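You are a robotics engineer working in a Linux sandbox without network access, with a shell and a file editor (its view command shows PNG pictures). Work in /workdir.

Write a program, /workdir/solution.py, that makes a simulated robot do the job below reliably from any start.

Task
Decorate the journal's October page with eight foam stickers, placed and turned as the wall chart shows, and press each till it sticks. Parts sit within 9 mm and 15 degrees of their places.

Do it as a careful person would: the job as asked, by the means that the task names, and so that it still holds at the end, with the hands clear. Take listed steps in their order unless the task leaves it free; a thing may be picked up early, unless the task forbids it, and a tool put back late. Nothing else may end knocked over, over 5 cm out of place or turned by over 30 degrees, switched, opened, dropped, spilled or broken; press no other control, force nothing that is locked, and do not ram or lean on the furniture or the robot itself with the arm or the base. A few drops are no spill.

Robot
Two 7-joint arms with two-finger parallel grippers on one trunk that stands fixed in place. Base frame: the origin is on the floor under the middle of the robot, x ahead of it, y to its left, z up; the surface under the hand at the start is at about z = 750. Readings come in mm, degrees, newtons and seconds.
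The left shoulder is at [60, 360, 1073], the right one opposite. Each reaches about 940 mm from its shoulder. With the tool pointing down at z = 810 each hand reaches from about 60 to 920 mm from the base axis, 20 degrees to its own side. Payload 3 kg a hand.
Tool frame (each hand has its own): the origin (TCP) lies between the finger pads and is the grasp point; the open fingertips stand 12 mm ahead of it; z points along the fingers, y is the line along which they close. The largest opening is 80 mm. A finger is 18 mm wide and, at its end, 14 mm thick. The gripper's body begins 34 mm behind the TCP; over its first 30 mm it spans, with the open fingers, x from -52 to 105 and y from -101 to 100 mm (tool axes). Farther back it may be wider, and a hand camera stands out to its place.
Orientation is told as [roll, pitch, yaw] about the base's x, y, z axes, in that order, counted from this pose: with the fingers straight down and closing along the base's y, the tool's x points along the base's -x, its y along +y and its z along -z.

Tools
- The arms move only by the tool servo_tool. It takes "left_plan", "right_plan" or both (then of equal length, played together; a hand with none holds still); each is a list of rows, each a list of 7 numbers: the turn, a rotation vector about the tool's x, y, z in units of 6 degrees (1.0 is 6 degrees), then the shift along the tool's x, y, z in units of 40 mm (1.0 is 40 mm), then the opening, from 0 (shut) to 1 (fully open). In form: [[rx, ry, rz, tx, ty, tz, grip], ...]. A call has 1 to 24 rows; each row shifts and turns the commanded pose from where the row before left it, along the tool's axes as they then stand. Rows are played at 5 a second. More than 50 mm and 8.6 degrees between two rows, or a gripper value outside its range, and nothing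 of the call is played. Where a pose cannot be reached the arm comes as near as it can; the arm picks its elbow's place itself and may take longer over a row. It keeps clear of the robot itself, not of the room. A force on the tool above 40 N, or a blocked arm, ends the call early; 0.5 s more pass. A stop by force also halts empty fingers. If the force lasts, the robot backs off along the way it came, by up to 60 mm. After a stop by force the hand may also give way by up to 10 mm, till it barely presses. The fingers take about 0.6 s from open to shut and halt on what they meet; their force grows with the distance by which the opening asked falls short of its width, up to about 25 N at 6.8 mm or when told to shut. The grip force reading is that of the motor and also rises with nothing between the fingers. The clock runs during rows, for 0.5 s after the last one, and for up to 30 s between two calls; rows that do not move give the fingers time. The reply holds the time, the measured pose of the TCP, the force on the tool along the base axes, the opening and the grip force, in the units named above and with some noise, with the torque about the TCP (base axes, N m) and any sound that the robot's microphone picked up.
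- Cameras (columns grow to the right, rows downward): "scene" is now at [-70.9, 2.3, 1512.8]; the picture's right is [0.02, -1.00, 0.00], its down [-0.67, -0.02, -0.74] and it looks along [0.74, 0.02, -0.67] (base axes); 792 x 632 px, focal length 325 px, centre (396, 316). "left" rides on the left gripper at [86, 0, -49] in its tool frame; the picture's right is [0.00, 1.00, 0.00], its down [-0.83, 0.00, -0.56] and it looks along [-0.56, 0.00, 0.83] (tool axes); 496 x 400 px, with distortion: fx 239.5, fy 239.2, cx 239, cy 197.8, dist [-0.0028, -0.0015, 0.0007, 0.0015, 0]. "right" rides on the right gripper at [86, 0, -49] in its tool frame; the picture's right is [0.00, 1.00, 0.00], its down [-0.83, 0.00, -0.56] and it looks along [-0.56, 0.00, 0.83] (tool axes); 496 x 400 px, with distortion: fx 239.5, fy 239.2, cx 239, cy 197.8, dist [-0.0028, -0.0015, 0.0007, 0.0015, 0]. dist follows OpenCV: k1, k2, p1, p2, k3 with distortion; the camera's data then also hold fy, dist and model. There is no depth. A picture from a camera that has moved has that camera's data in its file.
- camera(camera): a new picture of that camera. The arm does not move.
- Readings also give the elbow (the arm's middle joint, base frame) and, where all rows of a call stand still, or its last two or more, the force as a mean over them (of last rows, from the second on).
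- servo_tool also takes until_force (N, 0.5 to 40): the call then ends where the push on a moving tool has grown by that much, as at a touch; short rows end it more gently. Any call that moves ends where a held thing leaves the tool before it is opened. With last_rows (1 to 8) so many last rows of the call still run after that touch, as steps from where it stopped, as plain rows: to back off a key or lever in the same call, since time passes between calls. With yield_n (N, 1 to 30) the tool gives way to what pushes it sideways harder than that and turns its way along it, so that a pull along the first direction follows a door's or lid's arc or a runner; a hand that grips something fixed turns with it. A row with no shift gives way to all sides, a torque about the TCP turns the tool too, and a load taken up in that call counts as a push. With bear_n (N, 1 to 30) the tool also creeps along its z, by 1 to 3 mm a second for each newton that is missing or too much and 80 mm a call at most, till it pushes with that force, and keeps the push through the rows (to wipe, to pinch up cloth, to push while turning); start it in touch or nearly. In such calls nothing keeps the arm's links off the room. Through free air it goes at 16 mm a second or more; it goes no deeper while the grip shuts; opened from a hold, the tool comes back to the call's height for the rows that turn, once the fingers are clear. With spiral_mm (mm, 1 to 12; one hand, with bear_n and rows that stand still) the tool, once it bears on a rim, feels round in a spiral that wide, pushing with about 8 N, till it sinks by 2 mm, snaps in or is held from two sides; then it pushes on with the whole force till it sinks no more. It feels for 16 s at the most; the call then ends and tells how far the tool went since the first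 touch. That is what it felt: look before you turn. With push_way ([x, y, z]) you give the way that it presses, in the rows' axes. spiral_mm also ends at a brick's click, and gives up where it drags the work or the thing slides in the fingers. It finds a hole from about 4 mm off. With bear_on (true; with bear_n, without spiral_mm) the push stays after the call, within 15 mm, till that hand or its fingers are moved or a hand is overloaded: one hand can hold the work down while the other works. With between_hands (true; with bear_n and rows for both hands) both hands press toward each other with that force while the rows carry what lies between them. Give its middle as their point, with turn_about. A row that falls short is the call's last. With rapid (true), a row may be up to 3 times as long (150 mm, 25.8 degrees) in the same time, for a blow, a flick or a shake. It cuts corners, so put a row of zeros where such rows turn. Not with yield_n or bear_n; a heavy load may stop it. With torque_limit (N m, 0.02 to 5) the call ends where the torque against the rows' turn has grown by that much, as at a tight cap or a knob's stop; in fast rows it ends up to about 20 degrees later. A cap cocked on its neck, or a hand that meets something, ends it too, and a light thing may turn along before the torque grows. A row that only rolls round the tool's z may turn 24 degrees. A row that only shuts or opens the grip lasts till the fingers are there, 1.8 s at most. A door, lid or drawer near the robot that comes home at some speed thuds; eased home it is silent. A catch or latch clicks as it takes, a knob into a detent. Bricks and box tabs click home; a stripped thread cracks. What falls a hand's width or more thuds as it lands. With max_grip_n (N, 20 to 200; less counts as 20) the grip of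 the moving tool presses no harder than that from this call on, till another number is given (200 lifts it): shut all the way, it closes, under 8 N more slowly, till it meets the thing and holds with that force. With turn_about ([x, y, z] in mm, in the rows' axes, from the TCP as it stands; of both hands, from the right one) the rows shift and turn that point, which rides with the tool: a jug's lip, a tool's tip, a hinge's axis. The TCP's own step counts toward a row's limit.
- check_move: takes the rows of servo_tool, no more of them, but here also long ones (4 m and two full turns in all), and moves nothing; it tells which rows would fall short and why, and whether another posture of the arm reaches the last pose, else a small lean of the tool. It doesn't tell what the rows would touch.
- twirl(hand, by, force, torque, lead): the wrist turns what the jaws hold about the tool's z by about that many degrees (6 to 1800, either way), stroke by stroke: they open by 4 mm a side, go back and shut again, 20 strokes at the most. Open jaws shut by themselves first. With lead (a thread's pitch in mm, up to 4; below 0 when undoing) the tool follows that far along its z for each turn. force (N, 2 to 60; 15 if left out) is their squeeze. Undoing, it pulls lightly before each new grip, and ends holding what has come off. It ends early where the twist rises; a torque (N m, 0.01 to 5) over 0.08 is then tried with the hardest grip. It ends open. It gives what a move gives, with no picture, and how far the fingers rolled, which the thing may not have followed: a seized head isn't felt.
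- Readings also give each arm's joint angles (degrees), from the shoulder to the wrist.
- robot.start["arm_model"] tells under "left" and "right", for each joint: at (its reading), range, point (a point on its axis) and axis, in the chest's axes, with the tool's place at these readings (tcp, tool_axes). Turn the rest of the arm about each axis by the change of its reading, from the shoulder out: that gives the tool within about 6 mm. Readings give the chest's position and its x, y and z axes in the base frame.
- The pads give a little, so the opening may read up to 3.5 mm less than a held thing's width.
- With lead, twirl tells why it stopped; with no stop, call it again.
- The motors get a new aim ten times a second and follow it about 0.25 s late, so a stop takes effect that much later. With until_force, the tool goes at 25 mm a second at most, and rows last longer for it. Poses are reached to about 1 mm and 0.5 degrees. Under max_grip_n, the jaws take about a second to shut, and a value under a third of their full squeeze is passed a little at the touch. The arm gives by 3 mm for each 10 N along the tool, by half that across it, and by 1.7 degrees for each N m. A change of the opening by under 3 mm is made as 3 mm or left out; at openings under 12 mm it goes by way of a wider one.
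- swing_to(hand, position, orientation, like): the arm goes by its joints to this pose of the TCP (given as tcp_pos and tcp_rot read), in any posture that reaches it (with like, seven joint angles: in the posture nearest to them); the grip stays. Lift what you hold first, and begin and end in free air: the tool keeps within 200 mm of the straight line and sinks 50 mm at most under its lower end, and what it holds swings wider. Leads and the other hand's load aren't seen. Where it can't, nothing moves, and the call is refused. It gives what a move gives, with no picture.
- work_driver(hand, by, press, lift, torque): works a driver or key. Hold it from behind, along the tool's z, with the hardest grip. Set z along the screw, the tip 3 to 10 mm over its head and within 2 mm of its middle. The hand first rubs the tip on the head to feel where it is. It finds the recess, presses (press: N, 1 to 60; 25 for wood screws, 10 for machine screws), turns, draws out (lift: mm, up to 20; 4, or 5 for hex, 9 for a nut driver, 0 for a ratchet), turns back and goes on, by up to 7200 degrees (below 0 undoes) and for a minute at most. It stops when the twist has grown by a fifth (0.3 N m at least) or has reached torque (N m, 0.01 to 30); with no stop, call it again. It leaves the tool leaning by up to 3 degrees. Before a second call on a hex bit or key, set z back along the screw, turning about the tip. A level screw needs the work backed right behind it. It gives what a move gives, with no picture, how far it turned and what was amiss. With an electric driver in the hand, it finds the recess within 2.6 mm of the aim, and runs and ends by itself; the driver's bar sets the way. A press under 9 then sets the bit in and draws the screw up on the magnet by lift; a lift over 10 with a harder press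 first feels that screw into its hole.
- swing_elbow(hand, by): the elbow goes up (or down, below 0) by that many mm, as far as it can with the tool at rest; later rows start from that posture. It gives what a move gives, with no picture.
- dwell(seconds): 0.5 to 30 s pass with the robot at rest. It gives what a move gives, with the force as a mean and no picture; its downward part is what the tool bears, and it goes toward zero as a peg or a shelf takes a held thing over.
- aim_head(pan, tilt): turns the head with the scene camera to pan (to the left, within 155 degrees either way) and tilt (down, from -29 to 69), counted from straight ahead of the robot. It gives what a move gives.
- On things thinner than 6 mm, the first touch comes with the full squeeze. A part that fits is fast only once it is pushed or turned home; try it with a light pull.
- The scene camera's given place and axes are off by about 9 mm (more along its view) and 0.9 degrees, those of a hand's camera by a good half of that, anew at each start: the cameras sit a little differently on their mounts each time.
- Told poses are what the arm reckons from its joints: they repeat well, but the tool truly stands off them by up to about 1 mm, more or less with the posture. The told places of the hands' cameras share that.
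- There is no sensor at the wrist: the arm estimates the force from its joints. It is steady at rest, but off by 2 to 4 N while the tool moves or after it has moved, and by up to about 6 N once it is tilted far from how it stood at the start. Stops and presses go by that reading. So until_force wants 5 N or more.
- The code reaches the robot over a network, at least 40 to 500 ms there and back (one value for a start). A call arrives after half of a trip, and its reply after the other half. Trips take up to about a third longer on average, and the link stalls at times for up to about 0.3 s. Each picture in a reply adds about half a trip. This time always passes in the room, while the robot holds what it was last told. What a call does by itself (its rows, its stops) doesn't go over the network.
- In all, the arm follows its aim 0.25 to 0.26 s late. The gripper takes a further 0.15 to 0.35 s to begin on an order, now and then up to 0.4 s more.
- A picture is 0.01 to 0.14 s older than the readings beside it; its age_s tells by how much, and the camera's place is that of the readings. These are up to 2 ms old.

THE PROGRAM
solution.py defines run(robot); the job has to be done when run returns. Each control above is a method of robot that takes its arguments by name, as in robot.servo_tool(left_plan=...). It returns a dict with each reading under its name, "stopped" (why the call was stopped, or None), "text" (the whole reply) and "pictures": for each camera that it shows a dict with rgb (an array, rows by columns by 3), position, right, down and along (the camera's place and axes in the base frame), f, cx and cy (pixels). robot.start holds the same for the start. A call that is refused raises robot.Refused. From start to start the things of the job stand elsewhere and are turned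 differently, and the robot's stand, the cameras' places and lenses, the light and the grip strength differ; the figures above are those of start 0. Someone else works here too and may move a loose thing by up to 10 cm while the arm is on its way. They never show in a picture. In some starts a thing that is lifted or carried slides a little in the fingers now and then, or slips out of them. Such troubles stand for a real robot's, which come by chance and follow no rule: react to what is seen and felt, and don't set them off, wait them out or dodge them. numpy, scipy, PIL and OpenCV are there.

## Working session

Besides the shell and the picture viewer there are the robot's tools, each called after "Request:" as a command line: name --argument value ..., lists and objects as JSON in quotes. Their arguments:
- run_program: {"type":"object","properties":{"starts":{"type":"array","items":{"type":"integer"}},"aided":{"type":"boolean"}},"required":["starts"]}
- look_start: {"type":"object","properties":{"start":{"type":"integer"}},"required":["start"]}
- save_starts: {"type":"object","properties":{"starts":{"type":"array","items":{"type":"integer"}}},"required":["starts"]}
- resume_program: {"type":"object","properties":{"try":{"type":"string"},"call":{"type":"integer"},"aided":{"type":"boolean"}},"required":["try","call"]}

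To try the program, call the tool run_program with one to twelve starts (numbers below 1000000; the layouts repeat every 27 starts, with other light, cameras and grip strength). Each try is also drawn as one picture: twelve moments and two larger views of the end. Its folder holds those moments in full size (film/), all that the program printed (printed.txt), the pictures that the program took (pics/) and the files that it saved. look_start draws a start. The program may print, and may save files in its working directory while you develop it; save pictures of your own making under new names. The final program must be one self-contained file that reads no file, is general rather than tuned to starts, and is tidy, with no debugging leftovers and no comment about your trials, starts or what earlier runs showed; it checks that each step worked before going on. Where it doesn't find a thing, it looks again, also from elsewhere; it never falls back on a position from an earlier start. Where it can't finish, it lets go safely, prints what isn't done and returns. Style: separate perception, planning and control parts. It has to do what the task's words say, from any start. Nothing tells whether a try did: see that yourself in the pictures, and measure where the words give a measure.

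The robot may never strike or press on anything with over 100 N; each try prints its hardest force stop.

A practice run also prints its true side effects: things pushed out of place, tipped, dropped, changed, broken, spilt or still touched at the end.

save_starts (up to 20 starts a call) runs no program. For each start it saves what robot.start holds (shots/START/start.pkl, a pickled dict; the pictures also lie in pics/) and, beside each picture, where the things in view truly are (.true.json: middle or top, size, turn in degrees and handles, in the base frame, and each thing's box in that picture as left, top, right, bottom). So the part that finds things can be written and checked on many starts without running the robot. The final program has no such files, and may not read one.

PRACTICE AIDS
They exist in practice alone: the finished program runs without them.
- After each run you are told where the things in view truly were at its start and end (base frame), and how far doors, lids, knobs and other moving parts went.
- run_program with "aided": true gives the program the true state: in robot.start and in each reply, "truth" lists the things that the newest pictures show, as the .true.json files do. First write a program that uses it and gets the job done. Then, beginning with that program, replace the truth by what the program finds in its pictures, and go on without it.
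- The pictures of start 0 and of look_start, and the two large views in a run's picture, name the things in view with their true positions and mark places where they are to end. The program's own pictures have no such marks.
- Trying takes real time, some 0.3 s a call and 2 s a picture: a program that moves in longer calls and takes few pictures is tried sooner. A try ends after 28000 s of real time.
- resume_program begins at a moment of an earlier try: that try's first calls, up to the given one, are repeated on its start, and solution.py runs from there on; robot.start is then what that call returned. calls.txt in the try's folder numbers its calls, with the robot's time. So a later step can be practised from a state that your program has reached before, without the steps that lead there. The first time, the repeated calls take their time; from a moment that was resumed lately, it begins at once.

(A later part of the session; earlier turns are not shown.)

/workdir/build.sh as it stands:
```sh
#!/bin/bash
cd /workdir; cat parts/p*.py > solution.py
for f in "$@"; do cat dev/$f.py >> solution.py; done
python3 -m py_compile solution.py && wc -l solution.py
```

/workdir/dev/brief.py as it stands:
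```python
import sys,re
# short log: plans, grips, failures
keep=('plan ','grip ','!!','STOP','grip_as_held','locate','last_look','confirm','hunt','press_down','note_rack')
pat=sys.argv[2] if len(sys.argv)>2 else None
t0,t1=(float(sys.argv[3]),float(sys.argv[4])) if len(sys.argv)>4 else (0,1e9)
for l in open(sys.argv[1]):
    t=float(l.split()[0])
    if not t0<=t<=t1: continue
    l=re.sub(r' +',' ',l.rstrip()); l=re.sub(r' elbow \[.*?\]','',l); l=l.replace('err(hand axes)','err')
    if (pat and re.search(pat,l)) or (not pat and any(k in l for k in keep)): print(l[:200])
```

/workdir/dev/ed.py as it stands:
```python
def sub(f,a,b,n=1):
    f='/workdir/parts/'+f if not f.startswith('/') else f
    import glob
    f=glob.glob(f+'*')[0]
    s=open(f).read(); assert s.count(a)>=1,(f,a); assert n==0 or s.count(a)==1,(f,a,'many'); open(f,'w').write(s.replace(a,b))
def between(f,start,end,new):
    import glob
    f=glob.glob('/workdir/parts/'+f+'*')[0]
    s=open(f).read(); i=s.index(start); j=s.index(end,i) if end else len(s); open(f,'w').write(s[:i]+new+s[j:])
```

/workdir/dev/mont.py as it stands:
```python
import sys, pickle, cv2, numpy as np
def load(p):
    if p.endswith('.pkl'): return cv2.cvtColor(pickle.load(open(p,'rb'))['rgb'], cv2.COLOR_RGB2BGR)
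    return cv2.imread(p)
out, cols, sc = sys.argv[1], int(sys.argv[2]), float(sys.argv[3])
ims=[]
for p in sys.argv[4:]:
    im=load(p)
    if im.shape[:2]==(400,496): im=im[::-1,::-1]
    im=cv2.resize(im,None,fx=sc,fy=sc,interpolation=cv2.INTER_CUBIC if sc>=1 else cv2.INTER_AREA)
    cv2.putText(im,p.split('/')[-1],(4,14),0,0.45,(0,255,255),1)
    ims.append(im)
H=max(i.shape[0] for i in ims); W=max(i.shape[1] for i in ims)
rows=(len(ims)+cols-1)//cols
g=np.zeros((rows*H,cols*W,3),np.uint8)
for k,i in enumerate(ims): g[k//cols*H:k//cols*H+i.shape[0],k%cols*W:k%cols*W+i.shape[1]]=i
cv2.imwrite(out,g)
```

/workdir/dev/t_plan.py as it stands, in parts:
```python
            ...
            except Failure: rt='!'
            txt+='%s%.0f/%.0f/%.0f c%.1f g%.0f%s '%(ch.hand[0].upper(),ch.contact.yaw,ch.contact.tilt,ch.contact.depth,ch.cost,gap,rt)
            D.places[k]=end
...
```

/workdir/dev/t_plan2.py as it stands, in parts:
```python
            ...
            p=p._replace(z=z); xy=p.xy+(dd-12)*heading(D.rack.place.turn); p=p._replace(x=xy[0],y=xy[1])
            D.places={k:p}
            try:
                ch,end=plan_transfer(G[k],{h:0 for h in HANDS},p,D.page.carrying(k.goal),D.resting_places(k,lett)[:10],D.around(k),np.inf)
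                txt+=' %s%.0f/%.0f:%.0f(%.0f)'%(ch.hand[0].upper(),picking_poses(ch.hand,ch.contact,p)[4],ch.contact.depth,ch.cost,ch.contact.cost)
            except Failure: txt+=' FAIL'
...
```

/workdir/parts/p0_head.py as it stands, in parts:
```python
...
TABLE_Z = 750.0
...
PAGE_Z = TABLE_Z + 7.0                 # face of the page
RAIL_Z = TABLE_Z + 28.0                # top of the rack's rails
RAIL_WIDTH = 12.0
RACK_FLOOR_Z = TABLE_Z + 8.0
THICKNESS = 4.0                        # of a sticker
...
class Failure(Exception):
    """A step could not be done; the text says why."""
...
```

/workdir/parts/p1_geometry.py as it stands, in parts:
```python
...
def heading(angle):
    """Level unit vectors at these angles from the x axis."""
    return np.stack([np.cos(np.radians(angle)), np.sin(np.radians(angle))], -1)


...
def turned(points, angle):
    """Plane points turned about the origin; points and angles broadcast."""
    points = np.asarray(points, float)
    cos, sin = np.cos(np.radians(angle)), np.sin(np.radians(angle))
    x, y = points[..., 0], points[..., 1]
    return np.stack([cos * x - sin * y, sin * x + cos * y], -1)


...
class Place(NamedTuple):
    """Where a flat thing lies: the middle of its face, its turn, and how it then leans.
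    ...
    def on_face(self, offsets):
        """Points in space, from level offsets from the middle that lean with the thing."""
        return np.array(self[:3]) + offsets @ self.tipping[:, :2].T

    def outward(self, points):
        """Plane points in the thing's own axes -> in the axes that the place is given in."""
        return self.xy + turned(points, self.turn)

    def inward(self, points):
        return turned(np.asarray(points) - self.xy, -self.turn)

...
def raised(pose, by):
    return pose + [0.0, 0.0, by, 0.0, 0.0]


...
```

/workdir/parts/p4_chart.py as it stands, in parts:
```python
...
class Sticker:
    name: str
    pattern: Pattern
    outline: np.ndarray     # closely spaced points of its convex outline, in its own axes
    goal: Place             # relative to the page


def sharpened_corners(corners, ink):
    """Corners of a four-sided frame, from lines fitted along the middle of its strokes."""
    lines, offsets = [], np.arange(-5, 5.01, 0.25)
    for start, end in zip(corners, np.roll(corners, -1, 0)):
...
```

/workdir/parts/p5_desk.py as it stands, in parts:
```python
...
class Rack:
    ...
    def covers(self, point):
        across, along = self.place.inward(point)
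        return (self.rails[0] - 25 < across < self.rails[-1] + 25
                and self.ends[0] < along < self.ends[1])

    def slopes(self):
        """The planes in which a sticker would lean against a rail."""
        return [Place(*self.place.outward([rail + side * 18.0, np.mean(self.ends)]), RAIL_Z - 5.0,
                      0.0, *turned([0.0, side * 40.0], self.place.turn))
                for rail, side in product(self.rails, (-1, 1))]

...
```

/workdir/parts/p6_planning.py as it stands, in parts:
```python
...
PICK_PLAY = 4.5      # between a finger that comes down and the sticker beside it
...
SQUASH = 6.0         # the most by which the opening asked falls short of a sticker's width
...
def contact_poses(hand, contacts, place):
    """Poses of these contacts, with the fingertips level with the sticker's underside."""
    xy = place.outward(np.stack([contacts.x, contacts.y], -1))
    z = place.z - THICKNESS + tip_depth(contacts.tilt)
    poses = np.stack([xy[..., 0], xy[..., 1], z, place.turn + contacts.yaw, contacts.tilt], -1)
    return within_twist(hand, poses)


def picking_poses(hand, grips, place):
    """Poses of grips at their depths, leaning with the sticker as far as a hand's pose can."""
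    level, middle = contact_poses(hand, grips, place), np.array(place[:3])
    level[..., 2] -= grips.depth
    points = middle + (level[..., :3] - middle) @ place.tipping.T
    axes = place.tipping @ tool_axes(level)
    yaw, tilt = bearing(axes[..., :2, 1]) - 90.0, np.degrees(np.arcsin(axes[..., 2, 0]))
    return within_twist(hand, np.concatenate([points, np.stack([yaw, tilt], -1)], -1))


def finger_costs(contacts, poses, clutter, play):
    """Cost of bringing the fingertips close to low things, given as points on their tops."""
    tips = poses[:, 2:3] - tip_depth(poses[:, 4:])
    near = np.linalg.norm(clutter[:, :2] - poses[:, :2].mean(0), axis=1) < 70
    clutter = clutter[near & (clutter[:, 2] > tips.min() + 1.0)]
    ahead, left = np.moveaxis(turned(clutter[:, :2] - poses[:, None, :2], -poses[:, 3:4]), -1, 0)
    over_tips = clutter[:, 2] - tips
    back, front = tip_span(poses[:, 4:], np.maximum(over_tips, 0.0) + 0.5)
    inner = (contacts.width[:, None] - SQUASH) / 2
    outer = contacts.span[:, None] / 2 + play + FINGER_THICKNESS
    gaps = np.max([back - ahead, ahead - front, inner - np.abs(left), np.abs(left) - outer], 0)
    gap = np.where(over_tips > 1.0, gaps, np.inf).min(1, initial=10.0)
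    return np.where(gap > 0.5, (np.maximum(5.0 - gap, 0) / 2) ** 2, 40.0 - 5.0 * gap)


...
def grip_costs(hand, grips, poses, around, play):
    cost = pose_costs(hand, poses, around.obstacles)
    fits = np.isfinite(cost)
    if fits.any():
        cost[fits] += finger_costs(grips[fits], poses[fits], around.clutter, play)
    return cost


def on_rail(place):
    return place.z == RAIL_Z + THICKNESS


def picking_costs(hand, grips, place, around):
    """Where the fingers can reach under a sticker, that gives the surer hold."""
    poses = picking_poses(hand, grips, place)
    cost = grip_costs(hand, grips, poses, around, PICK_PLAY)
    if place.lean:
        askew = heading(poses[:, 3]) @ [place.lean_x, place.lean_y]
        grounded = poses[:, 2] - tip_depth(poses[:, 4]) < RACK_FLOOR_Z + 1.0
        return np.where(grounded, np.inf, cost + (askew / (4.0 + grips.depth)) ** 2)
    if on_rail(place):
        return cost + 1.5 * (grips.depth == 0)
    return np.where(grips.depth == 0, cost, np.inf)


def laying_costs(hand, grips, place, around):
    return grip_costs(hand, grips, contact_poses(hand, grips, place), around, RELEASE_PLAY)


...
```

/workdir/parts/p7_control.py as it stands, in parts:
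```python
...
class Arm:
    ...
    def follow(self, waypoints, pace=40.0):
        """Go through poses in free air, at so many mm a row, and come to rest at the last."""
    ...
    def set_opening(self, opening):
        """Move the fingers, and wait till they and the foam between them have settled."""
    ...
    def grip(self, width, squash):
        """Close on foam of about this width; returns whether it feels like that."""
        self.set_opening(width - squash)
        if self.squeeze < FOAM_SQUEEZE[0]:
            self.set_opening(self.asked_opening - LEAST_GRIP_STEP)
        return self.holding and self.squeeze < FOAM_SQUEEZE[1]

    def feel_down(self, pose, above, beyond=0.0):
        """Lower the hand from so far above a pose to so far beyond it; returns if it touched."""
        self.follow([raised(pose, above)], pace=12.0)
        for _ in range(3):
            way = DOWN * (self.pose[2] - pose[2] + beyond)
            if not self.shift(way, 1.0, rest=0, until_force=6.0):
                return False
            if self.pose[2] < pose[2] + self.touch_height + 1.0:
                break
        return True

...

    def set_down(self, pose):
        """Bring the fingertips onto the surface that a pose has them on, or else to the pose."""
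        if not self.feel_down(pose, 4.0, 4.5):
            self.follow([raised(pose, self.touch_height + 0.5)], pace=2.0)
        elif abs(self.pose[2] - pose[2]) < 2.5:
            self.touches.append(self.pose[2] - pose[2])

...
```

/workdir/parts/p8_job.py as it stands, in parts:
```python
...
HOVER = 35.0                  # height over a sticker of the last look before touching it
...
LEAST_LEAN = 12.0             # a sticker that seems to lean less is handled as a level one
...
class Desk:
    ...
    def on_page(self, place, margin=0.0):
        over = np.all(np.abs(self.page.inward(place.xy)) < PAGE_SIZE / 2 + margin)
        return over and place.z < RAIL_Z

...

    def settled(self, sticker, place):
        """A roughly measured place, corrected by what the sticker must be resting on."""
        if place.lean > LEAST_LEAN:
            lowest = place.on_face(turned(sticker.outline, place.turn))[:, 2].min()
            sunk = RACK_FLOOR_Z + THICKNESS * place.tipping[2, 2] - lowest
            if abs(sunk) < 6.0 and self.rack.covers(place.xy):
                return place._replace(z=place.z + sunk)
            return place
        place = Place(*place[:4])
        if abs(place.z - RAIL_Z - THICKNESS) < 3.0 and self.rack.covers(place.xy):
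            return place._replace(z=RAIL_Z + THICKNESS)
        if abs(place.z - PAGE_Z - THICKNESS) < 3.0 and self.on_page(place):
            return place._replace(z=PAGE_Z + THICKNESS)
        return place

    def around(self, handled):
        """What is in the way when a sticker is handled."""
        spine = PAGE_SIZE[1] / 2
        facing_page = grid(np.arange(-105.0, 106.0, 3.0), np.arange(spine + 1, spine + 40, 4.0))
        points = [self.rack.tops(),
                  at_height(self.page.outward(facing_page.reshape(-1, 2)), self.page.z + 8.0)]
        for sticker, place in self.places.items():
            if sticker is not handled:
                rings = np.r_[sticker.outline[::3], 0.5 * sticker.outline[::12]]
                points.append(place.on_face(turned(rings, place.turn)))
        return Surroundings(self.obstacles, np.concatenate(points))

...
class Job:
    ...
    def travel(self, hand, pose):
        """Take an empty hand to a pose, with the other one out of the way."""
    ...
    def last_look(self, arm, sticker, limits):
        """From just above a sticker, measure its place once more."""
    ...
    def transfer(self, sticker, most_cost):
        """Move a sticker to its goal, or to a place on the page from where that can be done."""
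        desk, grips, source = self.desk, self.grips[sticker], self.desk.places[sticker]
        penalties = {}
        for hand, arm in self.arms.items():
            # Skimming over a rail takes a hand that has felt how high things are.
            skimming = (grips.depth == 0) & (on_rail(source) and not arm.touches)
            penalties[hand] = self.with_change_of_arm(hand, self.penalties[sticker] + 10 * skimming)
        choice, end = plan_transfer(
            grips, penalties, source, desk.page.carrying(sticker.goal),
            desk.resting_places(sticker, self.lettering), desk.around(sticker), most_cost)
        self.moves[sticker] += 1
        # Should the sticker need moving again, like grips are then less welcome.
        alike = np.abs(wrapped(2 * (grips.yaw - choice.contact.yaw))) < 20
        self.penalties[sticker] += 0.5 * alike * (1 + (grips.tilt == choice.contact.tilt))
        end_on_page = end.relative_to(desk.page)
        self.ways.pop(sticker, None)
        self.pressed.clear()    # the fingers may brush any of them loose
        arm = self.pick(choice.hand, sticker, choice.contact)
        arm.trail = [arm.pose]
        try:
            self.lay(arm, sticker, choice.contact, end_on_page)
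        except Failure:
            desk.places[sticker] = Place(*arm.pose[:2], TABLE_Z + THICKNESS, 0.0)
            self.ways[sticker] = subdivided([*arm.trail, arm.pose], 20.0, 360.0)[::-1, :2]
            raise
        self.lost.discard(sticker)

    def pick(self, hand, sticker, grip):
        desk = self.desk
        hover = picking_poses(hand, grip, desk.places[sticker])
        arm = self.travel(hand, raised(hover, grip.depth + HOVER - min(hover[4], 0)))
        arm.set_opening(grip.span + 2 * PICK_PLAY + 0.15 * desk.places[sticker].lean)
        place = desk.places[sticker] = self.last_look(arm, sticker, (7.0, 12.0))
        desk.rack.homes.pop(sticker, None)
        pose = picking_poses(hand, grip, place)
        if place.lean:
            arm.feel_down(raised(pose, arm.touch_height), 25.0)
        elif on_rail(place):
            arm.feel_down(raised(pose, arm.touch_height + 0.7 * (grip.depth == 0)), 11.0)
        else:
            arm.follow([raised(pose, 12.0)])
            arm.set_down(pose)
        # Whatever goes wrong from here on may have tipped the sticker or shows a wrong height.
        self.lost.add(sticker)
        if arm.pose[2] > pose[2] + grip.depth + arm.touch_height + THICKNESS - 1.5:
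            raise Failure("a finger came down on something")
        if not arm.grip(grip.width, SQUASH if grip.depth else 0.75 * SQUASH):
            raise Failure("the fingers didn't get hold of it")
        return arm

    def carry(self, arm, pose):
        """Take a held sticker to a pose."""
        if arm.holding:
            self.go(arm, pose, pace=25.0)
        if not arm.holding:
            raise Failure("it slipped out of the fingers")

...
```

```bash
cd /workdir; python3 - <<'E'
exec(open('/workdir/dev/ed.py').read())
between('p6','def picking_poses(','def finger_costs(','')
between('p6','def on_rail(','def laying_costs','''def on_rail(place):
    return abs(place.z - RAIL_Z - THICKNESS) < 0.01


def picking_costs(hand, grips, place, around):
    """Only on a rail can the fingers reach under a sticker, which gives the surer hold.

    A leaning sticker is taken where both its edges are equally high.
    """
    poses = contact_poses(hand, grips, place)
    poses[:, 2] -= grips.depth
    cost = grip_costs(hand, grips, poses, around, PICK_PLAY)
    cost += (heading(poses[:, 3]) @ [place.lean_x, place.lean_y] / 10.0) ** 2
    if on_rail(place):
        return cost + 1.5 * (grips.depth == 0)
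    return np.where(grips.depth == 0, cost, np.inf)


''')
sub('p5','''    def slopes(self):''','''    def beside_rails(self, point, room):
        """The nearest point that is so far from the sides of the rails."""
        across, along = self.place.inward(point)
        rail = self.rails[np.abs(self.rails - across).argmin()]
        aside = np.copysign(max(abs(across - rail), RAIL_WIDTH / 2 + room), across - rail)
        return self.place.outward([rail + aside, along])

    def slopes(self):''')
sub('p4','''    goal: Place             # relative to the page
''','''    goal: Place             # relative to the page

    def lowest_at(self, place):
        """Height of the lowest point of its underside."""
        return place.on_face(turned(self.outline, place.turn))[:, 2].min() - THICKNESS
''')
between('p8','    def settled(','    def around(','''    def settled(self, sticker, place):
        """A roughly measured place, corrected by what the sticker must be resting on."""
        if place.lean < LEAST_LEAN:
            place = Place(*place[:4])
        if self.rack.covers(place.xy):
            grounds = np.array([RACK_FLOOR_Z, RAIL_Z])
        else:
            grounds = np.array([TABLE_Z, PAGE_Z] if self.on_page(place, 20.0) else [TABLE_Z])
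        error = min(sticker.lowest_at(place) - grounds, key=abs)
        return place._replace(z=place.z - error) if abs(error) < 3.0 + 0.1 * place.lean else place

    def gripping_place(self, sticker):
        """Where the fingers go for a sticker: for a leaning one, down to its foot."""
        place = self.places[sticker]
        if not place.lean:
            return place
        xy = self.rack.beside_rails(place.xy, 14.0) if self.rack.covers(place.xy) else place.xy
        return Place(*xy, sticker.lowest_at(place) + THICKNESS, *place[3:])

''')
sub('p8','''        desk, grips, source = self.desk, self.grips[sticker], self.desk.places[sticker]
''','''        desk, grips = self.desk, self.grips[sticker].copy()
        source = desk.gripping_place(sticker)
        grips.span += 0.2 * source.lean
''')
between('p8','    def pick(','    def carry(','''    def pick(self, hand, sticker, grip):
        desk = self.desk
        hover = contact_poses(hand, grip, desk.gripping_place(sticker))
        height = HOVER - min(grip.tilt, 0) + 0.4 * desk.places[sticker].lean
        arm = self.travel(hand, raised(hover, height))
        arm.set_opening(grip.span + 2 * PICK_PLAY)
        desk.places[sticker] = self.last_look(arm, sticker, (7.0, 12.0))
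        # From here on, a step that goes wrong may leave the sticker anywhere.
        desk.rack.homes.pop(sticker, None)
        self.lost.add(sticker)
        place = desk.gripping_place(sticker)
        pose = contact_poses(hand, grip, place)
        if on_rail(place):
            arm.feel_down(raised(pose, arm.touch_height - (grip.depth or -0.7)), 11.0)
        else:
            arm.set_down(pose, 4.0 if desk.on_page(place) and not place.lean else 28.0)
        if arm.pose[2] > pose[2] + arm.touch_height + THICKNESS - 1.5:
            raise Failure("a finger came down on something")
        if not arm.grip(grip.width, SQUASH if grip.depth else 0.75 * SQUASH):
            raise Failure("the fingers didn't get hold of it")
        return arm

''')
sub('p7','''        self.follow([raised(pose, above)], pace=12.0)
''','''        self.follow([raised(pose, above + 8.0), raised(pose, above)], pace=12.0)
''')
sub('p7','''    def set_down(self, pose):''','''    def set_down(self, pose, above=4.0):''')
sub('p7','self.feel_down(pose, 4.0, 4.5)','self.feel_down(pose, above, 4.5)')
sub('/workdir/dev/t_plan2.py',"D.places={k:p}","D.places={k:p}; p=D.gripping_place(k)")
sub('/workdir/dev/t_plan2.py',"picking_poses(ch.hand,ch.contact,p)[4]","ch.contact.tilt")
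E
time python3 dev/t_plan2.py 0
```

```text
grips 2.8s
ice c: R0/0:1(1) R0/0:4(4) L14/0:5(4) R0/0:8(5) R0/0:2(2) R0/0:4(3) L14/0:5(4) R0/0:3(3) | R8/0:2(1) R8/0:4(4) R14/0:5(4) R0/0:9(5) R0/0:4(2) R-8/0:5(4) R-8/0:4(4) R0/0:5(3) |
donut: R0/0:2(2) R0/0:1(1) R0/0:3(3) R0/0:1(1) R14/0:4(2) R0/0:1(1) R8/0:4(3) R0/0:1(1) | R0/0:4(2) R0/0:2(1) R0/0:5(3) R8/0:3(1) R14/0:4(2) R0/0:2(1) R0/0:6(3) R8/0:2(1) |
ice l: R0/0:1(0) R0/0:2(2) R0/0:2(2) R0/0:0(0) R0/0:1(1) R0/0:1(0) R0/0:4(3) R0/0:0(0) | R0/0:2(0) R8/0:2(2) R8/0:3(2) R8/0:2(1) R-8/0:2(1) R0/0:2(0) R0/0:5(3) R8/0:1(1) |
macar: R0/0:5(-0) R0/0:7(6) R0/0:2(1) R0/0:14(11) R-8/0:5(4) R0/0:12(11) R0/0:2(1) R0/0:14(11) | R0/0:6(-0) R-8/0:10(10) R8/0:2(2) R0/0:16(11) R14/0:4(3) R14/0:11(10) R-8/0:2(1) R0/0:16(11) |
straw: R0/0:1(0) R0/0:3(3) L14/0:3(2) R0/0:2(2) R0/0:1(1) R0/0:4(4) L14/0:3(2) R0/0:2(2) | R8/0:1(1) R8/0:5(4) R8/0:2(2) R8/0:3(2) R8/0:2(1) R-8/0:4(4) R-8/0:2(2) R0/0:4(2) |
cupca: R0/0:4(4) R0/0:3(2) R-8/0:3(3) R0/0:6(5) R0/0:9(8) R0/0:2(2) R0/0:4(3) R0/0:6(6) | R8/0:5(4) R8/0:3(3) R8/0:3(3) R8/0:8(5) R0/0:10(8) R-8/0:2(2) R0/0:5(3) R8/0:7(6) |
chees: R0/0:5(5) R0/0:2(1) R0/0:8(7) R0/0:2(1) R0/0:6(5) R0/0:1(1) R0/0:9(8) R8/0:2(2) | R8/0:6(5) R0/0:3(1) R8/0:10(9) R8/0:3(1) R0/0:7(5) R-8/0:2(1) R-14/0:10(9) R8/0:2(2) |
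choco: R0/0:1(1) R0/0:3(3) R0/0:1(0) R0/0:2(1) R0/0:1(1) R0/0:3(2) R0/0:3(0) R0/0:7(6) | R8/0:3(2) R8/0:5(3) R8/0:1(1) R8/0:3(2) R8/0:2(1) R-8/0:5(4) R0/0:4(0) R0/0:8(6) |
real	0m29.173s
user	0m28.047s
sys	0m1.299s
```

```bash
cd /workdir; ./build.sh debug knock fin; python3 -m pyflakes solution.py 2>&1 | head; awk 'length>100 {print FILENAME": "FNR}' parts/*
```

```text
1965 solution.py
python3.13: No module named pyflakes
parts/p5_desk.py: 25
parts/p5_desk.py: 99
```

Request:
run_program --starts '[1001,1002,1003,1004]' --aided true

```text
start 1001: the program ran to its end; ended at 900 s after 469 calls; force stops 0; side effects: none; picture: runs/023_start1001/film.png
truly, at the start (base frame, mm): foam ice cream sticker middle [832.0, -176.0, 780.0], turned -91.0 degrees; foam donut sticker middle [705.0, -117.0, 780.0], turned -91.0 degrees; foam ice lolly sticker middle [765.0, -118.0, 780.0], turned -91.0 degrees; foam macaron sticker middle [833.0, -120.0, 780.0], turned -91.0 degrees; foam cupcake sticker middle [702.0, -228.0, 780.0], turned -91.0 degrees; foam cheesecake sticker middle [763.0, -174.0, 780.0], turned -91.0 degrees; foam chocolate cake sticker middle [762.0, -230.0, 780.0], turned -91.0 degrees; foam strawberry sticker middle [703.0, -172.0, 780.0], turned -91.0 degrees; striped planet sticker middle [521.0, 229.0, 766.0], turned -90.0 degrees; magenta gel pen cap middle [658.0, 3.0, 885.0], turned 67.0 degrees; pink highlighter cap middle [675.0, 35.0, 866.0], turned 77.0 degrees; slim teal star sticker middle [540.0, 243.0, 766.0], turned -90.0 degrees; grey fineliner cap middle [704.0, 47.0, 879.0], turned 170.0 degrees; coral sunburst sticker middle [519.0, 255.0, 766.0], turned -90.0 degrees; tracker page fold middle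 [606.0, 217.0, 764.0], turned to 0.0 degrees (shut 0.0, open 60.0); tracker page middle [606.0, 205.0, 761.0], turned to -0.3 degrees (shut 0.0, open 124.0)
truly, at the end (base frame, mm): foam ice cream sticker middle [661.0, 171.0, 759.0], turned -79.0 degrees; foam donut sticker middle [672.0, 126.0, 759.0], turned -87.0 degrees; foam ice lolly sticker middle [665.0, 83.0, 759.0], turned -113.0 degrees; foam macaron sticker middle [600.0, 79.0, 759.0], turned -89.0 degrees; foam cupcake sticker middle [513.0, 174.0, 759.0], turned -69.0 degrees; foam cheesecake sticker middle [508.0, 131.0, 759.0], turned -88.0 degrees; foam chocolate cake sticker middle [515.0, 81.0, 759.0], turned -110.0 degrees; foam strawberry sticker middle [558.0, 179.0, 759.0], turned -89.0 degrees; star sticker sheet middle [600.0, 590.0, 750.0], turned -97.0 degrees; washi tape roll middle [535.0, 518.0, 757.0], turned -20.0 degrees; thermal printer power switch middle [625.0, -399.0, 805.0], slid to 0.0 (shut 0.0, open 10.0); cupcake sticker middle [558.0, 448.0, 762.0], turned -94.0 degrees; print key middle [627.0, -380.0, 802.0], slid to -0.0 (shut 0.0, open 2.0); donut sticker middle [606.0, 441.0, 759.0], turned -94.0 degrees; washi tape roll middle [715.0, 585.0, 757.0], turned -90.0 degrees; chocolate cake sticker middle [646.0, 441.0, 757.0], turned -94.0 degrees
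truly, parts that move: tracker page fold turns from 0 (shut) to 60 (open) degrees: 0 at the start, 0 to 0.2 on the way, 0.2 at the end; tracker page turns from 0 (shut) to 124 (open) degrees: -0.3 at the start, -1.5 to -0.3 on the way, -1.5 at the end; thermal printer design dial turns from -45 (shut) to 45 (open) degrees: -0 at the start, -0 to -0 on the way, -0 at the end; thermal printer power switch slides from 0 (shut) to 10 (open) mm: 0 at the start, 0 to 0 on the way, 0 at the end; print key slides from 0 (shut) to 2 (open) mm: -0 at the start, -0 to -0 on the way, -0 at the end; thermal printer lid turns from 0 (shut) to 105 (open) degrees: -0 at the start, -0 to -0 on the way, -0 at the end; tracker page fold turns from 0 (shut) to 60 (open) degrees: -0.6 at the start, -0.7 to -0.6 on the way, -0.7 at the end; tracker page fold turns from 0 (shut) to 60 (open) degrees: 0 at the start, 0 to 0 on the way, 0 at the end
Done: the sticker for 28 mm from the page's left and 30 mm from its top, off by 1.0 mm and 0 degrees.
Done: the sticker for 77 mm from the page's left and 24 mm from its top, off by 2.3 mm and 3 degrees.
Done: the sticker for 120 mm from the page's left and 33 mm from its top, off by 1.6 mm and 4 degrees.
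Done: the sticker for 119 mm from the page's left and 100 mm from its top, off by 2.4 mm and 0 degrees.
Done: the sticker for 19 mm from the page's left and 135 mm from its top, off by 1.8 mm and 0 degrees.
Done: the sticker for 23 mm from the page's left and 183 mm from its top, off by 0.3 mm and 1 degrees.
Done: the sticker for 68 mm from the page's left and 185 mm from its top, off by 2.3 mm and 1 degrees.
Done: the sticker for 117 mm from the page's left and 180 mm from its top, off by 1.7 mm and 1 degrees.

start 1002: the program ran to its end; ended at 1090 s after 518 calls; force stops 0; side effects: none; picture: runs/023_start1002/film.png
truly, at the start (base frame, mm): foam ice cream sticker middle [881.0, -170.0, 780.0], turned -90.0 degrees; foam donut sticker middle [752.0, -114.0, 780.0], turned -90.0 degrees; foam ice lolly sticker middle [812.0, -114.0, 780.0], turned -90.0 degrees; foam macaron sticker middle [880.0, -114.0, 780.0], turned -90.0 degrees; foam cupcake sticker middle [753.0, -226.0, 780.0], turned -90.0 degrees; foam cheesecake sticker middle [813.0, -170.0, 780.0], turned -90.0 degrees; foam chocolate cake sticker middle [813.0, -226.0, 780.0], turned -90.0 degrees; foam strawberry sticker middle [753.0, -170.0, 780.0], turned -90.0 degrees; grey fineliner cap middle [704.0, 47.0, 879.0], turned 170.0 degrees; pink highlighter cap middle [675.0, 35.0, 866.0], turned 77.0 degrees; magenta gel pen cap middle [658.0, 3.0, 885.0], turned 67.0 degrees; black fineliner cap middle [669.0, -21.0, 879.0], turned 64.0 degrees; mint highlighter cap middle [728.0, 25.0, 866.0], turned 119.0 degrees; blue fineliner cap middle [693.0, -32.0, 879.0], turned 82.0 degrees; pink highlighter middle [680.0, 28.0, 818.0], turned 77.0 degrees; magenta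 gel pen middle [668.0, 4.0, 827.0], turned 67.0 degrees
truly, at the end (base frame, mm): foam ice cream sticker middle [662.0, 169.0, 759.0], turned -80.0 degrees; foam donut sticker middle [672.0, 125.0, 759.0], turned -96.0 degrees; foam ice lolly sticker middle [664.0, 82.0, 759.0], turned -114.0 degrees; foam macaron sticker middle [596.0, 81.0, 759.0], turned -91.0 degrees; foam cupcake sticker middle [511.0, 174.0, 759.0], turned -69.0 degrees; foam cheesecake sticker middle [507.0, 129.0, 759.0], turned -88.0 degrees; foam chocolate cake sticker middle [513.0, 82.0, 759.0], turned -111.0 degrees; foam strawberry sticker middle [558.0, 181.0, 759.0], turned -90.0 degrees; orange star sticker middle [561.0, 578.0, 750.0], turned -97.0 degrees; star sticker sheet middle [600.0, 590.0, 750.0], turned -97.0 degrees; washi tape roll middle [535.0, 518.0, 757.0], turned -20.0 degrees; purple star sticker middle [564.0, 612.0, 750.0], turned -97.0 degrees; thermal printer power switch middle [625.0, -399.0, 805.0], slid to 0.0 (shut 0.0, open 10.0); cupcake sticker middle [558.0, 448.0, 762.0], turned -94.0 degrees; donut sticker middle [606.0, 441.0, 759.0], turned -94.0 degrees; print key middle [627.0, -380.0, 802.0], slid to -0.0 (shut 0.0, open 2.0)
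truly, parts that move: thermal printer design dial turns from -45 (shut) to 45 (open) degrees: -0 at the start, -0 to -0 on the way, -0 at the end; thermal printer power switch slides from 0 (shut) to 10 (open) mm: 0 at the start, 0 to 0 on the way, 0 at the end; print key slides from 0 (shut) to 2 (open) mm: -0 at the start, -0 to -0 on the way, -0 at the end; thermal printer lid turns from 0 (shut) to 105 (open) degrees: -0 at the start, -0 to -0 on the way, -0 at the end; tracker page fold turns from 0 (shut) to 60 (open) degrees: -0.6 at the start, -0.7 to -0.6 on the way, -0.7 at the end; tracker page fold turns from 0 (shut) to 60 (open) degrees: 0 at the start, 0 to 0 on the way, 0 at the end; tracker page fold turns from 0 (shut) to 60 (open) degrees: 0 at the start, 0 to 0.2 on the way, 0.2 at the end; october page turns from 0 (shut) to 178 (open) degrees: -0 at the start, -0 to -0 on the way, -0 at the end
Done: the sticker for 28 mm from the page's left and 30 mm from its top, off by 1.9 mm and 0 degrees.
Done: the sticker for 77 mm from the page's left and 24 mm from its top, off by 2.0 mm and 7 degrees.
Done: the sticker for 120 mm from the page's left and 33 mm from its top, off by 2.4 mm and 5 degrees.
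Done: the sticker for 119 mm from the page's left and 99 mm from its top, off by 0.6 mm and 1 degrees.
Done: the sticker for 19 mm from the page's left and 136 mm from its top, off by 1.2 mm and 1 degrees.
Done: the sticker for 23 mm from the page's left and 183 mm from its top, off by 0.9 mm and 1 degrees.
Done: the sticker for 68 mm from the page's left and 185 mm from its top, off by 1.3 mm and 3 degrees.
Done: the sticker for 117 mm from the page's left and 180 mm from its top, off by 2.5 mm and 1 degrees.

start 1003: the program ran to its end; ended at 51 s after 34 calls; force stops 0; side effects: none; picture: runs/023_start1003/film.png
truly, at the start (base frame, mm): foam ice cream sticker middle [828.0, -135.0, 780.0], turned -86.0 degrees; foam donut sticker middle [696.0, -89.0, 780.0], turned -86.0 degrees; foam ice lolly sticker middle [756.0, -84.0, 780.0], turned -86.0 degrees; foam macaron sticker middle [823.0, -79.0, 780.0], turned -86.0 degrees; foam cupcake sticker middle [704.0, -201.0, 780.0], turned -86.0 degrees; foam cheesecake sticker middle [760.0, -140.0, 780.0], turned -86.0 degrees; foam chocolate cake sticker middle [764.0, -196.0, 780.0], turned -86.0 degrees; foam strawberry sticker middle [700.0, -145.0, 780.0], turned -86.0 degrees; magenta gel pen cap middle [658.0, 53.0, 885.0], turned 67.0 degrees; thermal printer design dial middle [629.0, -302.0, 807.0], turned to -0.0 degrees (shut -45.0, open 45.0); pink highlighter cap middle [675.0, 85.0, 866.0], turned 77.0 degrees; print key middle [627.0, -330.0, 802.0], slid to -0.0 (shut 0.0, open 2.0); thermal printer power switch middle [625.0, -349.0, 805.0], slid to 0.0 (shut 0.0, open 10.0); grey fineliner cap middle [704.0, 97.0, 879.0], turned 170.0 degrees; striped planet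 sticker middle [521.0, 279.0, 766.0], turned -90.0 degrees; slim teal star sticker middle [540.0, 292.0, 766.0], turned -90.0 degrees
truly, at the end (base frame, mm): foam ice cream sticker middle [828.0, -135.0, 780.0], turned -86.0 degrees; foam donut sticker middle [696.0, -89.0, 780.0], turned -86.0 degrees; foam ice lolly sticker middle [756.0, -84.0, 780.0], turned -86.0 degrees; foam macaron sticker middle [823.0, -79.0, 780.0], turned -86.0 degrees; foam cupcake sticker middle [704.0, -201.0, 780.0], turned -86.0 degrees; foam cheesecake sticker middle [760.0, -140.0, 780.0], turned -86.0 degrees; foam chocolate cake sticker middle [764.0, -196.0, 780.0], turned -86.0 degrees; foam strawberry sticker middle [700.0, -145.0, 780.0], turned -86.0 degrees; washi tape roll middle [535.0, 568.0, 757.0], turned -20.0 degrees; cupcake sticker middle [558.0, 498.0, 762.0], turned -94.0 degrees; donut sticker middle [606.0, 491.0, 759.0], turned -94.0 degrees; cheesecake sticker middle [557.0, 468.0, 762.0], turned -94.0 degrees; star sticker sheet middle [600.0, 640.0, 750.0], turned -97.0 degrees; sticker pack end flap middle [535.0, 466.0, 764.0], turned to -0.0 degrees (shut 0.0, open 178.0); sticker sheet fold middle [572.0, 463.0, 761.0], turned to 0.0 degrees (shut 0.0, open 70.0); sticker sheet fold middle [541.0, 465.0, 762.0], turned to -0.0 degrees (shut 0.0, open 70.0)
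truly, parts that move: thermal printer design dial turns from -45 (shut) to 45 (open) degrees: -0 at the start, -0 to -0 on the way, -0 at the end; print key slides from 0 (shut) to 2 (open) mm: -0 at the start, -0 to -0 on the way, -0 at the end; thermal printer power switch slides from 0 (shut) to 10 (open) mm: 0 at the start, 0 to 0 on the way, 0 at the end; thermal printer lid turns from 0 (shut) to 105 (open) degrees: -0 at the start, -0 to -0 on the way, -0 at the end; sticker pack end flap turns from 0 (shut) to 178 (open) degrees: -0 at the start, -0 to -0 on the way, -0 at the end; sticker sheet fold turns from 0 (shut) to 70 (open) degrees: 0 at the start, 0 to 0 on the way, 0 at the end; sticker sheet fold turns from 0 (shut) to 70 (open) degrees: -0 at the start, -0 to -0 on the way, -0 at the end
The job was given up: the right camera doesn't show the finger pads.

start 1004: the program ran to its end; ended at 889 s after 474 calls; force stops 0; side effects: none; picture: runs/023_start1004/film.png
truly, at the start (base frame, mm): foam ice cream sticker middle [818.0, -172.0, 780.0], turned -90.0 degrees; foam donut sticker middle [690.0, -116.0, 780.0], turned -90.0 degrees; foam ice lolly sticker middle [750.0, -116.0, 780.0], turned -90.0 degrees; foam macaron sticker middle [818.0, -116.0, 780.0], turned -90.0 degrees; foam cupcake sticker middle [690.0, -228.0, 780.0], turned -90.0 degrees; foam cheesecake sticker middle [750.0, -172.0, 780.0], turned -90.0 degrees; foam chocolate cake sticker middle [750.0, -228.0, 780.0], turned -90.0 degrees; foam strawberry sticker middle [690.0, -172.0, 780.0], turned -90.0 degrees; magenta gel pen cap middle [658.0, 3.0, 885.0], turned 67.0 degrees; grey fineliner cap middle [704.0, 47.0, 879.0], turned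 170.0 degrees; pink highlighter cap middle [675.0, 35.0, 866.0], turned 77.0 degrees; black fineliner cap middle [669.0, -21.0, 879.0], turned 64.0 degrees; thermal printer design dial middle [629.0, -352.0, 807.0], turned to -0.0 degrees (shut -45.0, open 45.0); thermal printer power switch middle [625.0, -399.0, 805.0], slid to 0.0 (shut 0.0, open 10.0); print key middle [627.0, -380.0, 802.0], slid to -0.0 (shut 0.0, open 2.0); mint highlighter cap middle [728.0, 25.0, 866.0], turned 119.0 degrees
truly, at the end (base frame, mm): foam ice cream sticker middle [660.0, 171.0, 759.0], turned -79.0 degrees; foam donut sticker middle [670.0, 123.0, 759.0], turned -87.0 degrees; foam ice lolly sticker middle [662.0, 82.0, 759.0], turned -112.0 degrees; foam macaron sticker middle [595.0, 80.0, 759.0], turned -89.0 degrees; foam cupcake sticker middle [510.0, 175.0, 759.0], turned -68.0 degrees; foam cheesecake sticker middle [505.0, 130.0, 759.0], turned -89.0 degrees; foam chocolate cake sticker middle [512.0, 83.0, 759.0], turned -111.0 degrees; foam strawberry sticker middle [560.0, 181.0, 759.0], turned -90.0 degrees; star sticker sheet middle [600.0, 590.0, 750.0], turned -97.0 degrees; washi tape roll middle [535.0, 518.0, 757.0], turned -20.0 degrees; thermal printer power switch middle [625.0, -399.0, 805.0], slid to 0.0 (shut 0.0, open 10.0); cupcake sticker middle [558.0, 448.0, 762.0], turned -94.0 degrees; print key middle [627.0, -380.0, 802.0], slid to -0.0 (shut 0.0, open 2.0); donut sticker middle [606.0, 441.0, 759.0], turned -94.0 degrees; washi tape roll middle [715.0, 585.0, 757.0], turned -90.0 degrees; chocolate cake sticker middle [646.0, 440.0, 757.0], turned -94.0 degrees
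truly, parts that move: thermal printer design dial turns from -45 (shut) to 45 (open) degrees: -0 at the start, -0 to -0 on the way, -0 at the end; thermal printer power switch slides from 0 (shut) to 10 (open) mm: 0 at the start, 0 to 0 on the way, 0 at the end; print key slides from 0 (shut) to 2 (open) mm: -0 at the start, -0 to -0 on the way, -0 at the end; thermal printer lid turns from 0 (shut) to 105 (open) degrees: -0 at the start, -0 to -0 on the way, -0 at the end; tracker page fold turns from 0 (shut) to 60 (open) degrees: -0.6 at the start, -0.7 to -0.6 on the way, -0.6 at the end; tracker page fold turns from 0 (shut) to 60 (open) degrees: 0 at the start, 0 to 0.1 on the way, 0.1 at the end; tracker page fold turns from 0 (shut) to 60 (open) degrees: 0 at the start, 0 to 0.2 on the way, 0.2 at the end; october page turns from 0 (shut) to 178 (open) degrees: -0 at the start, -0 to -0 on the way, -0 at the end
Done: the sticker for 28 mm from the page's left and 30 mm from its top, off by 2.9 mm and 0 degrees.
Done: the sticker for 77 mm from the page's left and 24 mm from its top, off by 2.3 mm and 3 degrees.
Done: the sticker for 120 mm from the page's left and 33 mm from its top, off by 1.9 mm and 2 degrees.
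Done: the sticker for 119 mm from the page's left and 99 mm from its top, off by 0.4 mm and 1 degrees.
Done: the sticker for 19 mm from the page's left and 136 mm from its top, off by 3.2 mm and 0 degrees.
Done: the sticker for 23 mm from the page's left and 183 mm from its top, off by 1.5 mm and 1 degrees.
Done: the sticker for 68 mm from the page's left and 185 mm from its top, off by 2.0 mm and 1 degrees.
Done: the sticker for 117 mm from the page's left and 180 mm from its top, off by 1.6 mm and 1 degrees.
```

```bash
cd /workdir; for s in 1001 1002 1004; do cat runs/023_start$s/fin.txt; python3 dev/brief.py runs/023_start$s/log.txt '!!|hunt|confirm|swing' | cut -c1-170; done; ls runs/023_start1003/pics/*.png | tr '\n' ' '; python3 dev/mont.py view/s1.png 4 0.9 $(ls runs/023_start1003/pics/*right.png | tail -4)
```

```text
t 862 moves [2, 2, 2, 1, 1, 2, 1, 1]
page moved [-18.5   0.1] 0.4  ice c 0.0 donut 0.1 ice l 0.0 macar 0.1 straw 0.1 cupca 0.0 chees 0.2 choco 0.1
 845.7 c436 hunt cheesecake
 853.5 c443 confirm cheesecake (526.9 132.4 767.5 2.2) -> (526.8 131.2 761.3 2.3 lean -3 -1)
t 1048 moves [2, 3, 3, 1, 1, 2, 1, 1]
page moved [-19.1  -0.2] 0.3  ice c 0.0 donut 0.1 ice l 0.1 macar 0.0 straw 0.0 cupca 0.0 chees 0.1 choco 0.1
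 186.6 c91 hunt donut
 198.0 c97 confirm donut (750.0 -108.4 767.5 2.4) -> (753.7 -113.6 784.1 0.3 lean -3 -3)
 234.3 c109 !! lay Failure the right arm was stopped: stopped in row 3 (right hand): the held thing left the tool; the commanded pose is now the measured one
 234.3 c109 !! transfer Failure the right arm was stopped: stopped in row 3 (right hand): the held thing left the tool; the commanded pose is now the measured one
 243.6 c114 hunt donut
 253.2 c120 confirm donut (747.4 -116.0 767.5 -0.5) -> (747.6 -119.4 781.0 -2.0 lean 1 -0)
 367.0 c171 hunt ice lolly
 379.9 c177 confirm ice lolly (816.3 -110.0 767.5 21.0) -> (810.2 -115.7 780.8 20.7 lean 2 0)
 533.6 c245 hunt macaron
 558.5 c254 confirm macaron (886.3 -107.5 767.5 0.9) -> (877.7 -113.1 781.4 0.6 lean -0 -2)
t 852 moves [2, 2, 2, 1, 1, 2, 1, 1]
page moved [-19.   -0.3] 0.1  ice c 0.1 donut 0.1 ice l 0.1 macar 0.1 straw 0.0 cupca 0.1 chees 0.1 choco 0.1
 714.0 c360 !! press Failure the fingers can't get at it
 836.8 c441 hunt cheesecake
 843.3 c447 confirm cheesecake (525.3 135.0 767.5 1.7) -> (525.6 133.2 761.5 1.6 lean -4 -2)
runs/023_start1003/pics/000_left.png runs/023_start1003/pics/000_right.png runs/023_start1003/pics/000_scene.png runs/023_start1003/pics/007_left.png runs/023_start1003/pics/009_left.png runs/023_start1003/pics/011_left.png runs/023_start1003/pics/014_left.png runs/023_start1003/pics/017_left.png runs/023_start1003/pics/020_left.png runs/023_start1003/pics/022_left.png runs/023_start1003/pics/024_left.png runs/023_start1003/pics/028_left.png runs/023_start1003/pics/034_right.png runs/023_start1003/pics/036_right.png runs/023_start1003/pics/039_right.png runs/023_start1003/pics/042_right.png 
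```

View /workdir/view/s1.png

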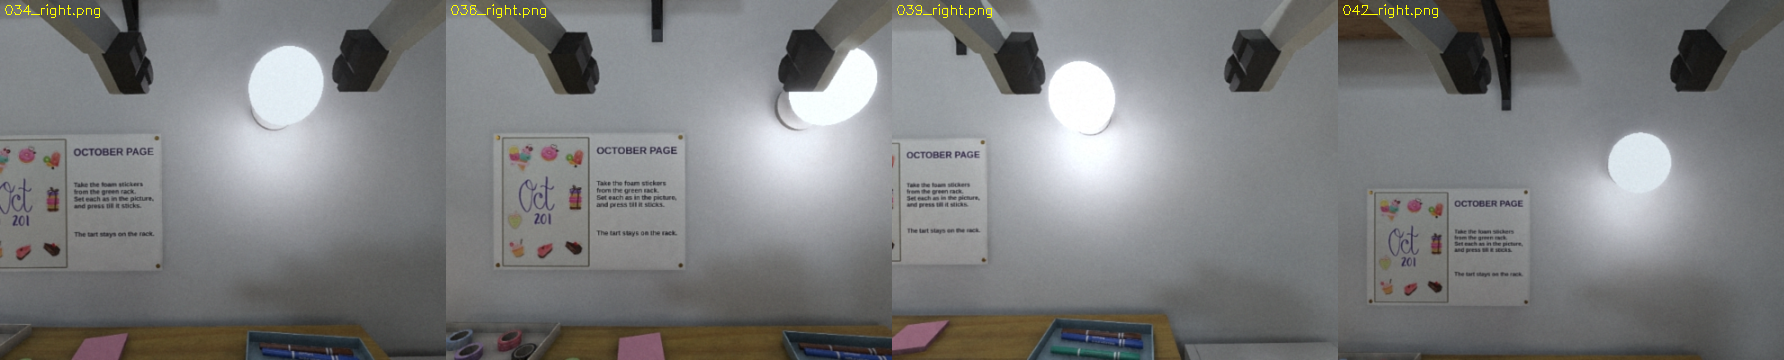

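```bash
cd /workdir; python3 dev/brief.py runs/023_start1002/log.txt '.' 178 240 | cut -c1-190; python3 dev/brief.py runs/023_start1004/log.txt '.' 712 735 | cut -c1-190; grep camera runs/023_start1002/calls.txt | awk '$2>175 && $2<190 || $2>360 && $2<368 || $2>525 && $2<545'; grep camera runs/023_start1001/calls.txt | awk '$2>843 && $2<846'
```

```text
 178.7 c88 note_page View -> True left (607.1 130.5 757.0 0.2) []
 178.7 c88 locate ice cream -> (684.1 172.0 761.0 -0.3) off [2.15 0.51] TRUE (681.3 171.5 761.0 0.0) tilt 0 err [-0.5 2.8] -0
 178.7 c88 bring_to_goal donut 25.00
 186.6 c91 note_rack View (802.3 -192.0 778.0 0.3) -> None (804.9 -191.6 778.0 0.5) rails [-50. 9.9 78.6]
 186.6 c91 hunt donut
 198.0 c97 confirm donut (750.0 -108.4 767.5 2.4) -> (753.7 -113.6 784.1 0.3 lean -3 -3)
 198.0 c97 locate donut -> (753.7 -113.6 784.1 0.3) off [246.63 0.11] TRUE (751.3 -113.9 782.0 0.0) tilt 0 err [-2.2 1. ] 0
 198.0 c97 transfer donut 25.00
 198.0 c97 plan [[0.87 right <x0.1 y-1.6 yaw114 t0 d0.0 o28.8 w28.8 c0.2>] (543.2 110.2 761.0 0.2)]
 198.0 c97 pick right donut <x0.1 y-1.6 yaw114 t0 d0.0 o28.8 w28.8 c0.2>
 216.4 c102 last_look right donut [7.00 12.00] -> (751.8 -115.5 784.1 0.9) TRUE (751.3 -113.9 782.0 0.0) tilt 0 err [-1.7 0.2] 1
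 226.4 c105 feel_down [ 751.9 -117.1 792.1 114.9 0. ] 28.00 4.50 -> False right pose [ 752.4 -117. 787.6 115. -0.2] F [0.8 0.7 0. ] open 36.8 asked 37.8 sq 0.1
 231.3 c107 grip 28.78 4.50 -> True right pose [ 751.8 -117.2 792.3 115. -0.2] F [ 1.2 1.1 -0.5] open 24.8 asked 24.3 sq 3.3
 231.3 c107 lay right donut <x0.1 y-1.6 yaw114 t0 d0.0 o28.8 w28.8 c0.2> (-64.0 -20.0 4.0 0.0)
 234.3 c109 STOP stopped in row 3 (right hand): the held thing left the tool; the comma right pose [ 727.1 -141.1 812.9 115.1 -0.2] F [-0.1 0.5 0.2] open 24.0 asked 24.3 sq 0.1
 234.3 c109 !! lay Failure the right arm was stopped: stopped in row 3 (right hand): the held thing left the tool; the commanded pose is now the measured one
 234.3 c109 !! transfer Failure the right arm was stopped: stopped in row 3 (right hand): the held thing left the tool; the commanded pose is now the measured one
 234.3 c109 let_go
 714.0 c360 press_down [689.2 124.5 773. -77.1 0. ] 9.00 2.00 -> 8.14 left pose [688.4 124.6 790.7 -76.9 0. ] F [ 0.7 1.7 -1.9] open 0.0 asked 0.0 sq 20.7
 714.0 c360 fasten ice lolly
 714.0 c360 press ice lolly
 714.0 c360 !! press Failure the fingers can't get at it
 714.0 c360 let_go
 721.2 c364 note_page View -> True left (607.0 132.8 757.0 0.4) []
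 721.2 c364 locate ice lolly -> (681.1 82.7 761.0 -1.8) off [1.92 2.26] TRUE (678.6 80.5 761.0 -2.0) tilt 0 err [-1.6 2.9] 0
 721.2 c364 press ice lolly
 724.1 c366 last_look left ice lolly [6.00 10.00] -> (680.5 80.5 761.0 -2.0) TRUE (678.6 80.5 761.0 -2.0) tilt 0 err [0.6 1.8] -0
88 178.9 s camera
91 186.9 s camera
93 189.1 s camera
171 367.2 s camera
242 525.2 s camera
245 533.9 s camera
247 536.1 s camera
434 843.9 s camera
436 845.8 s camera
```

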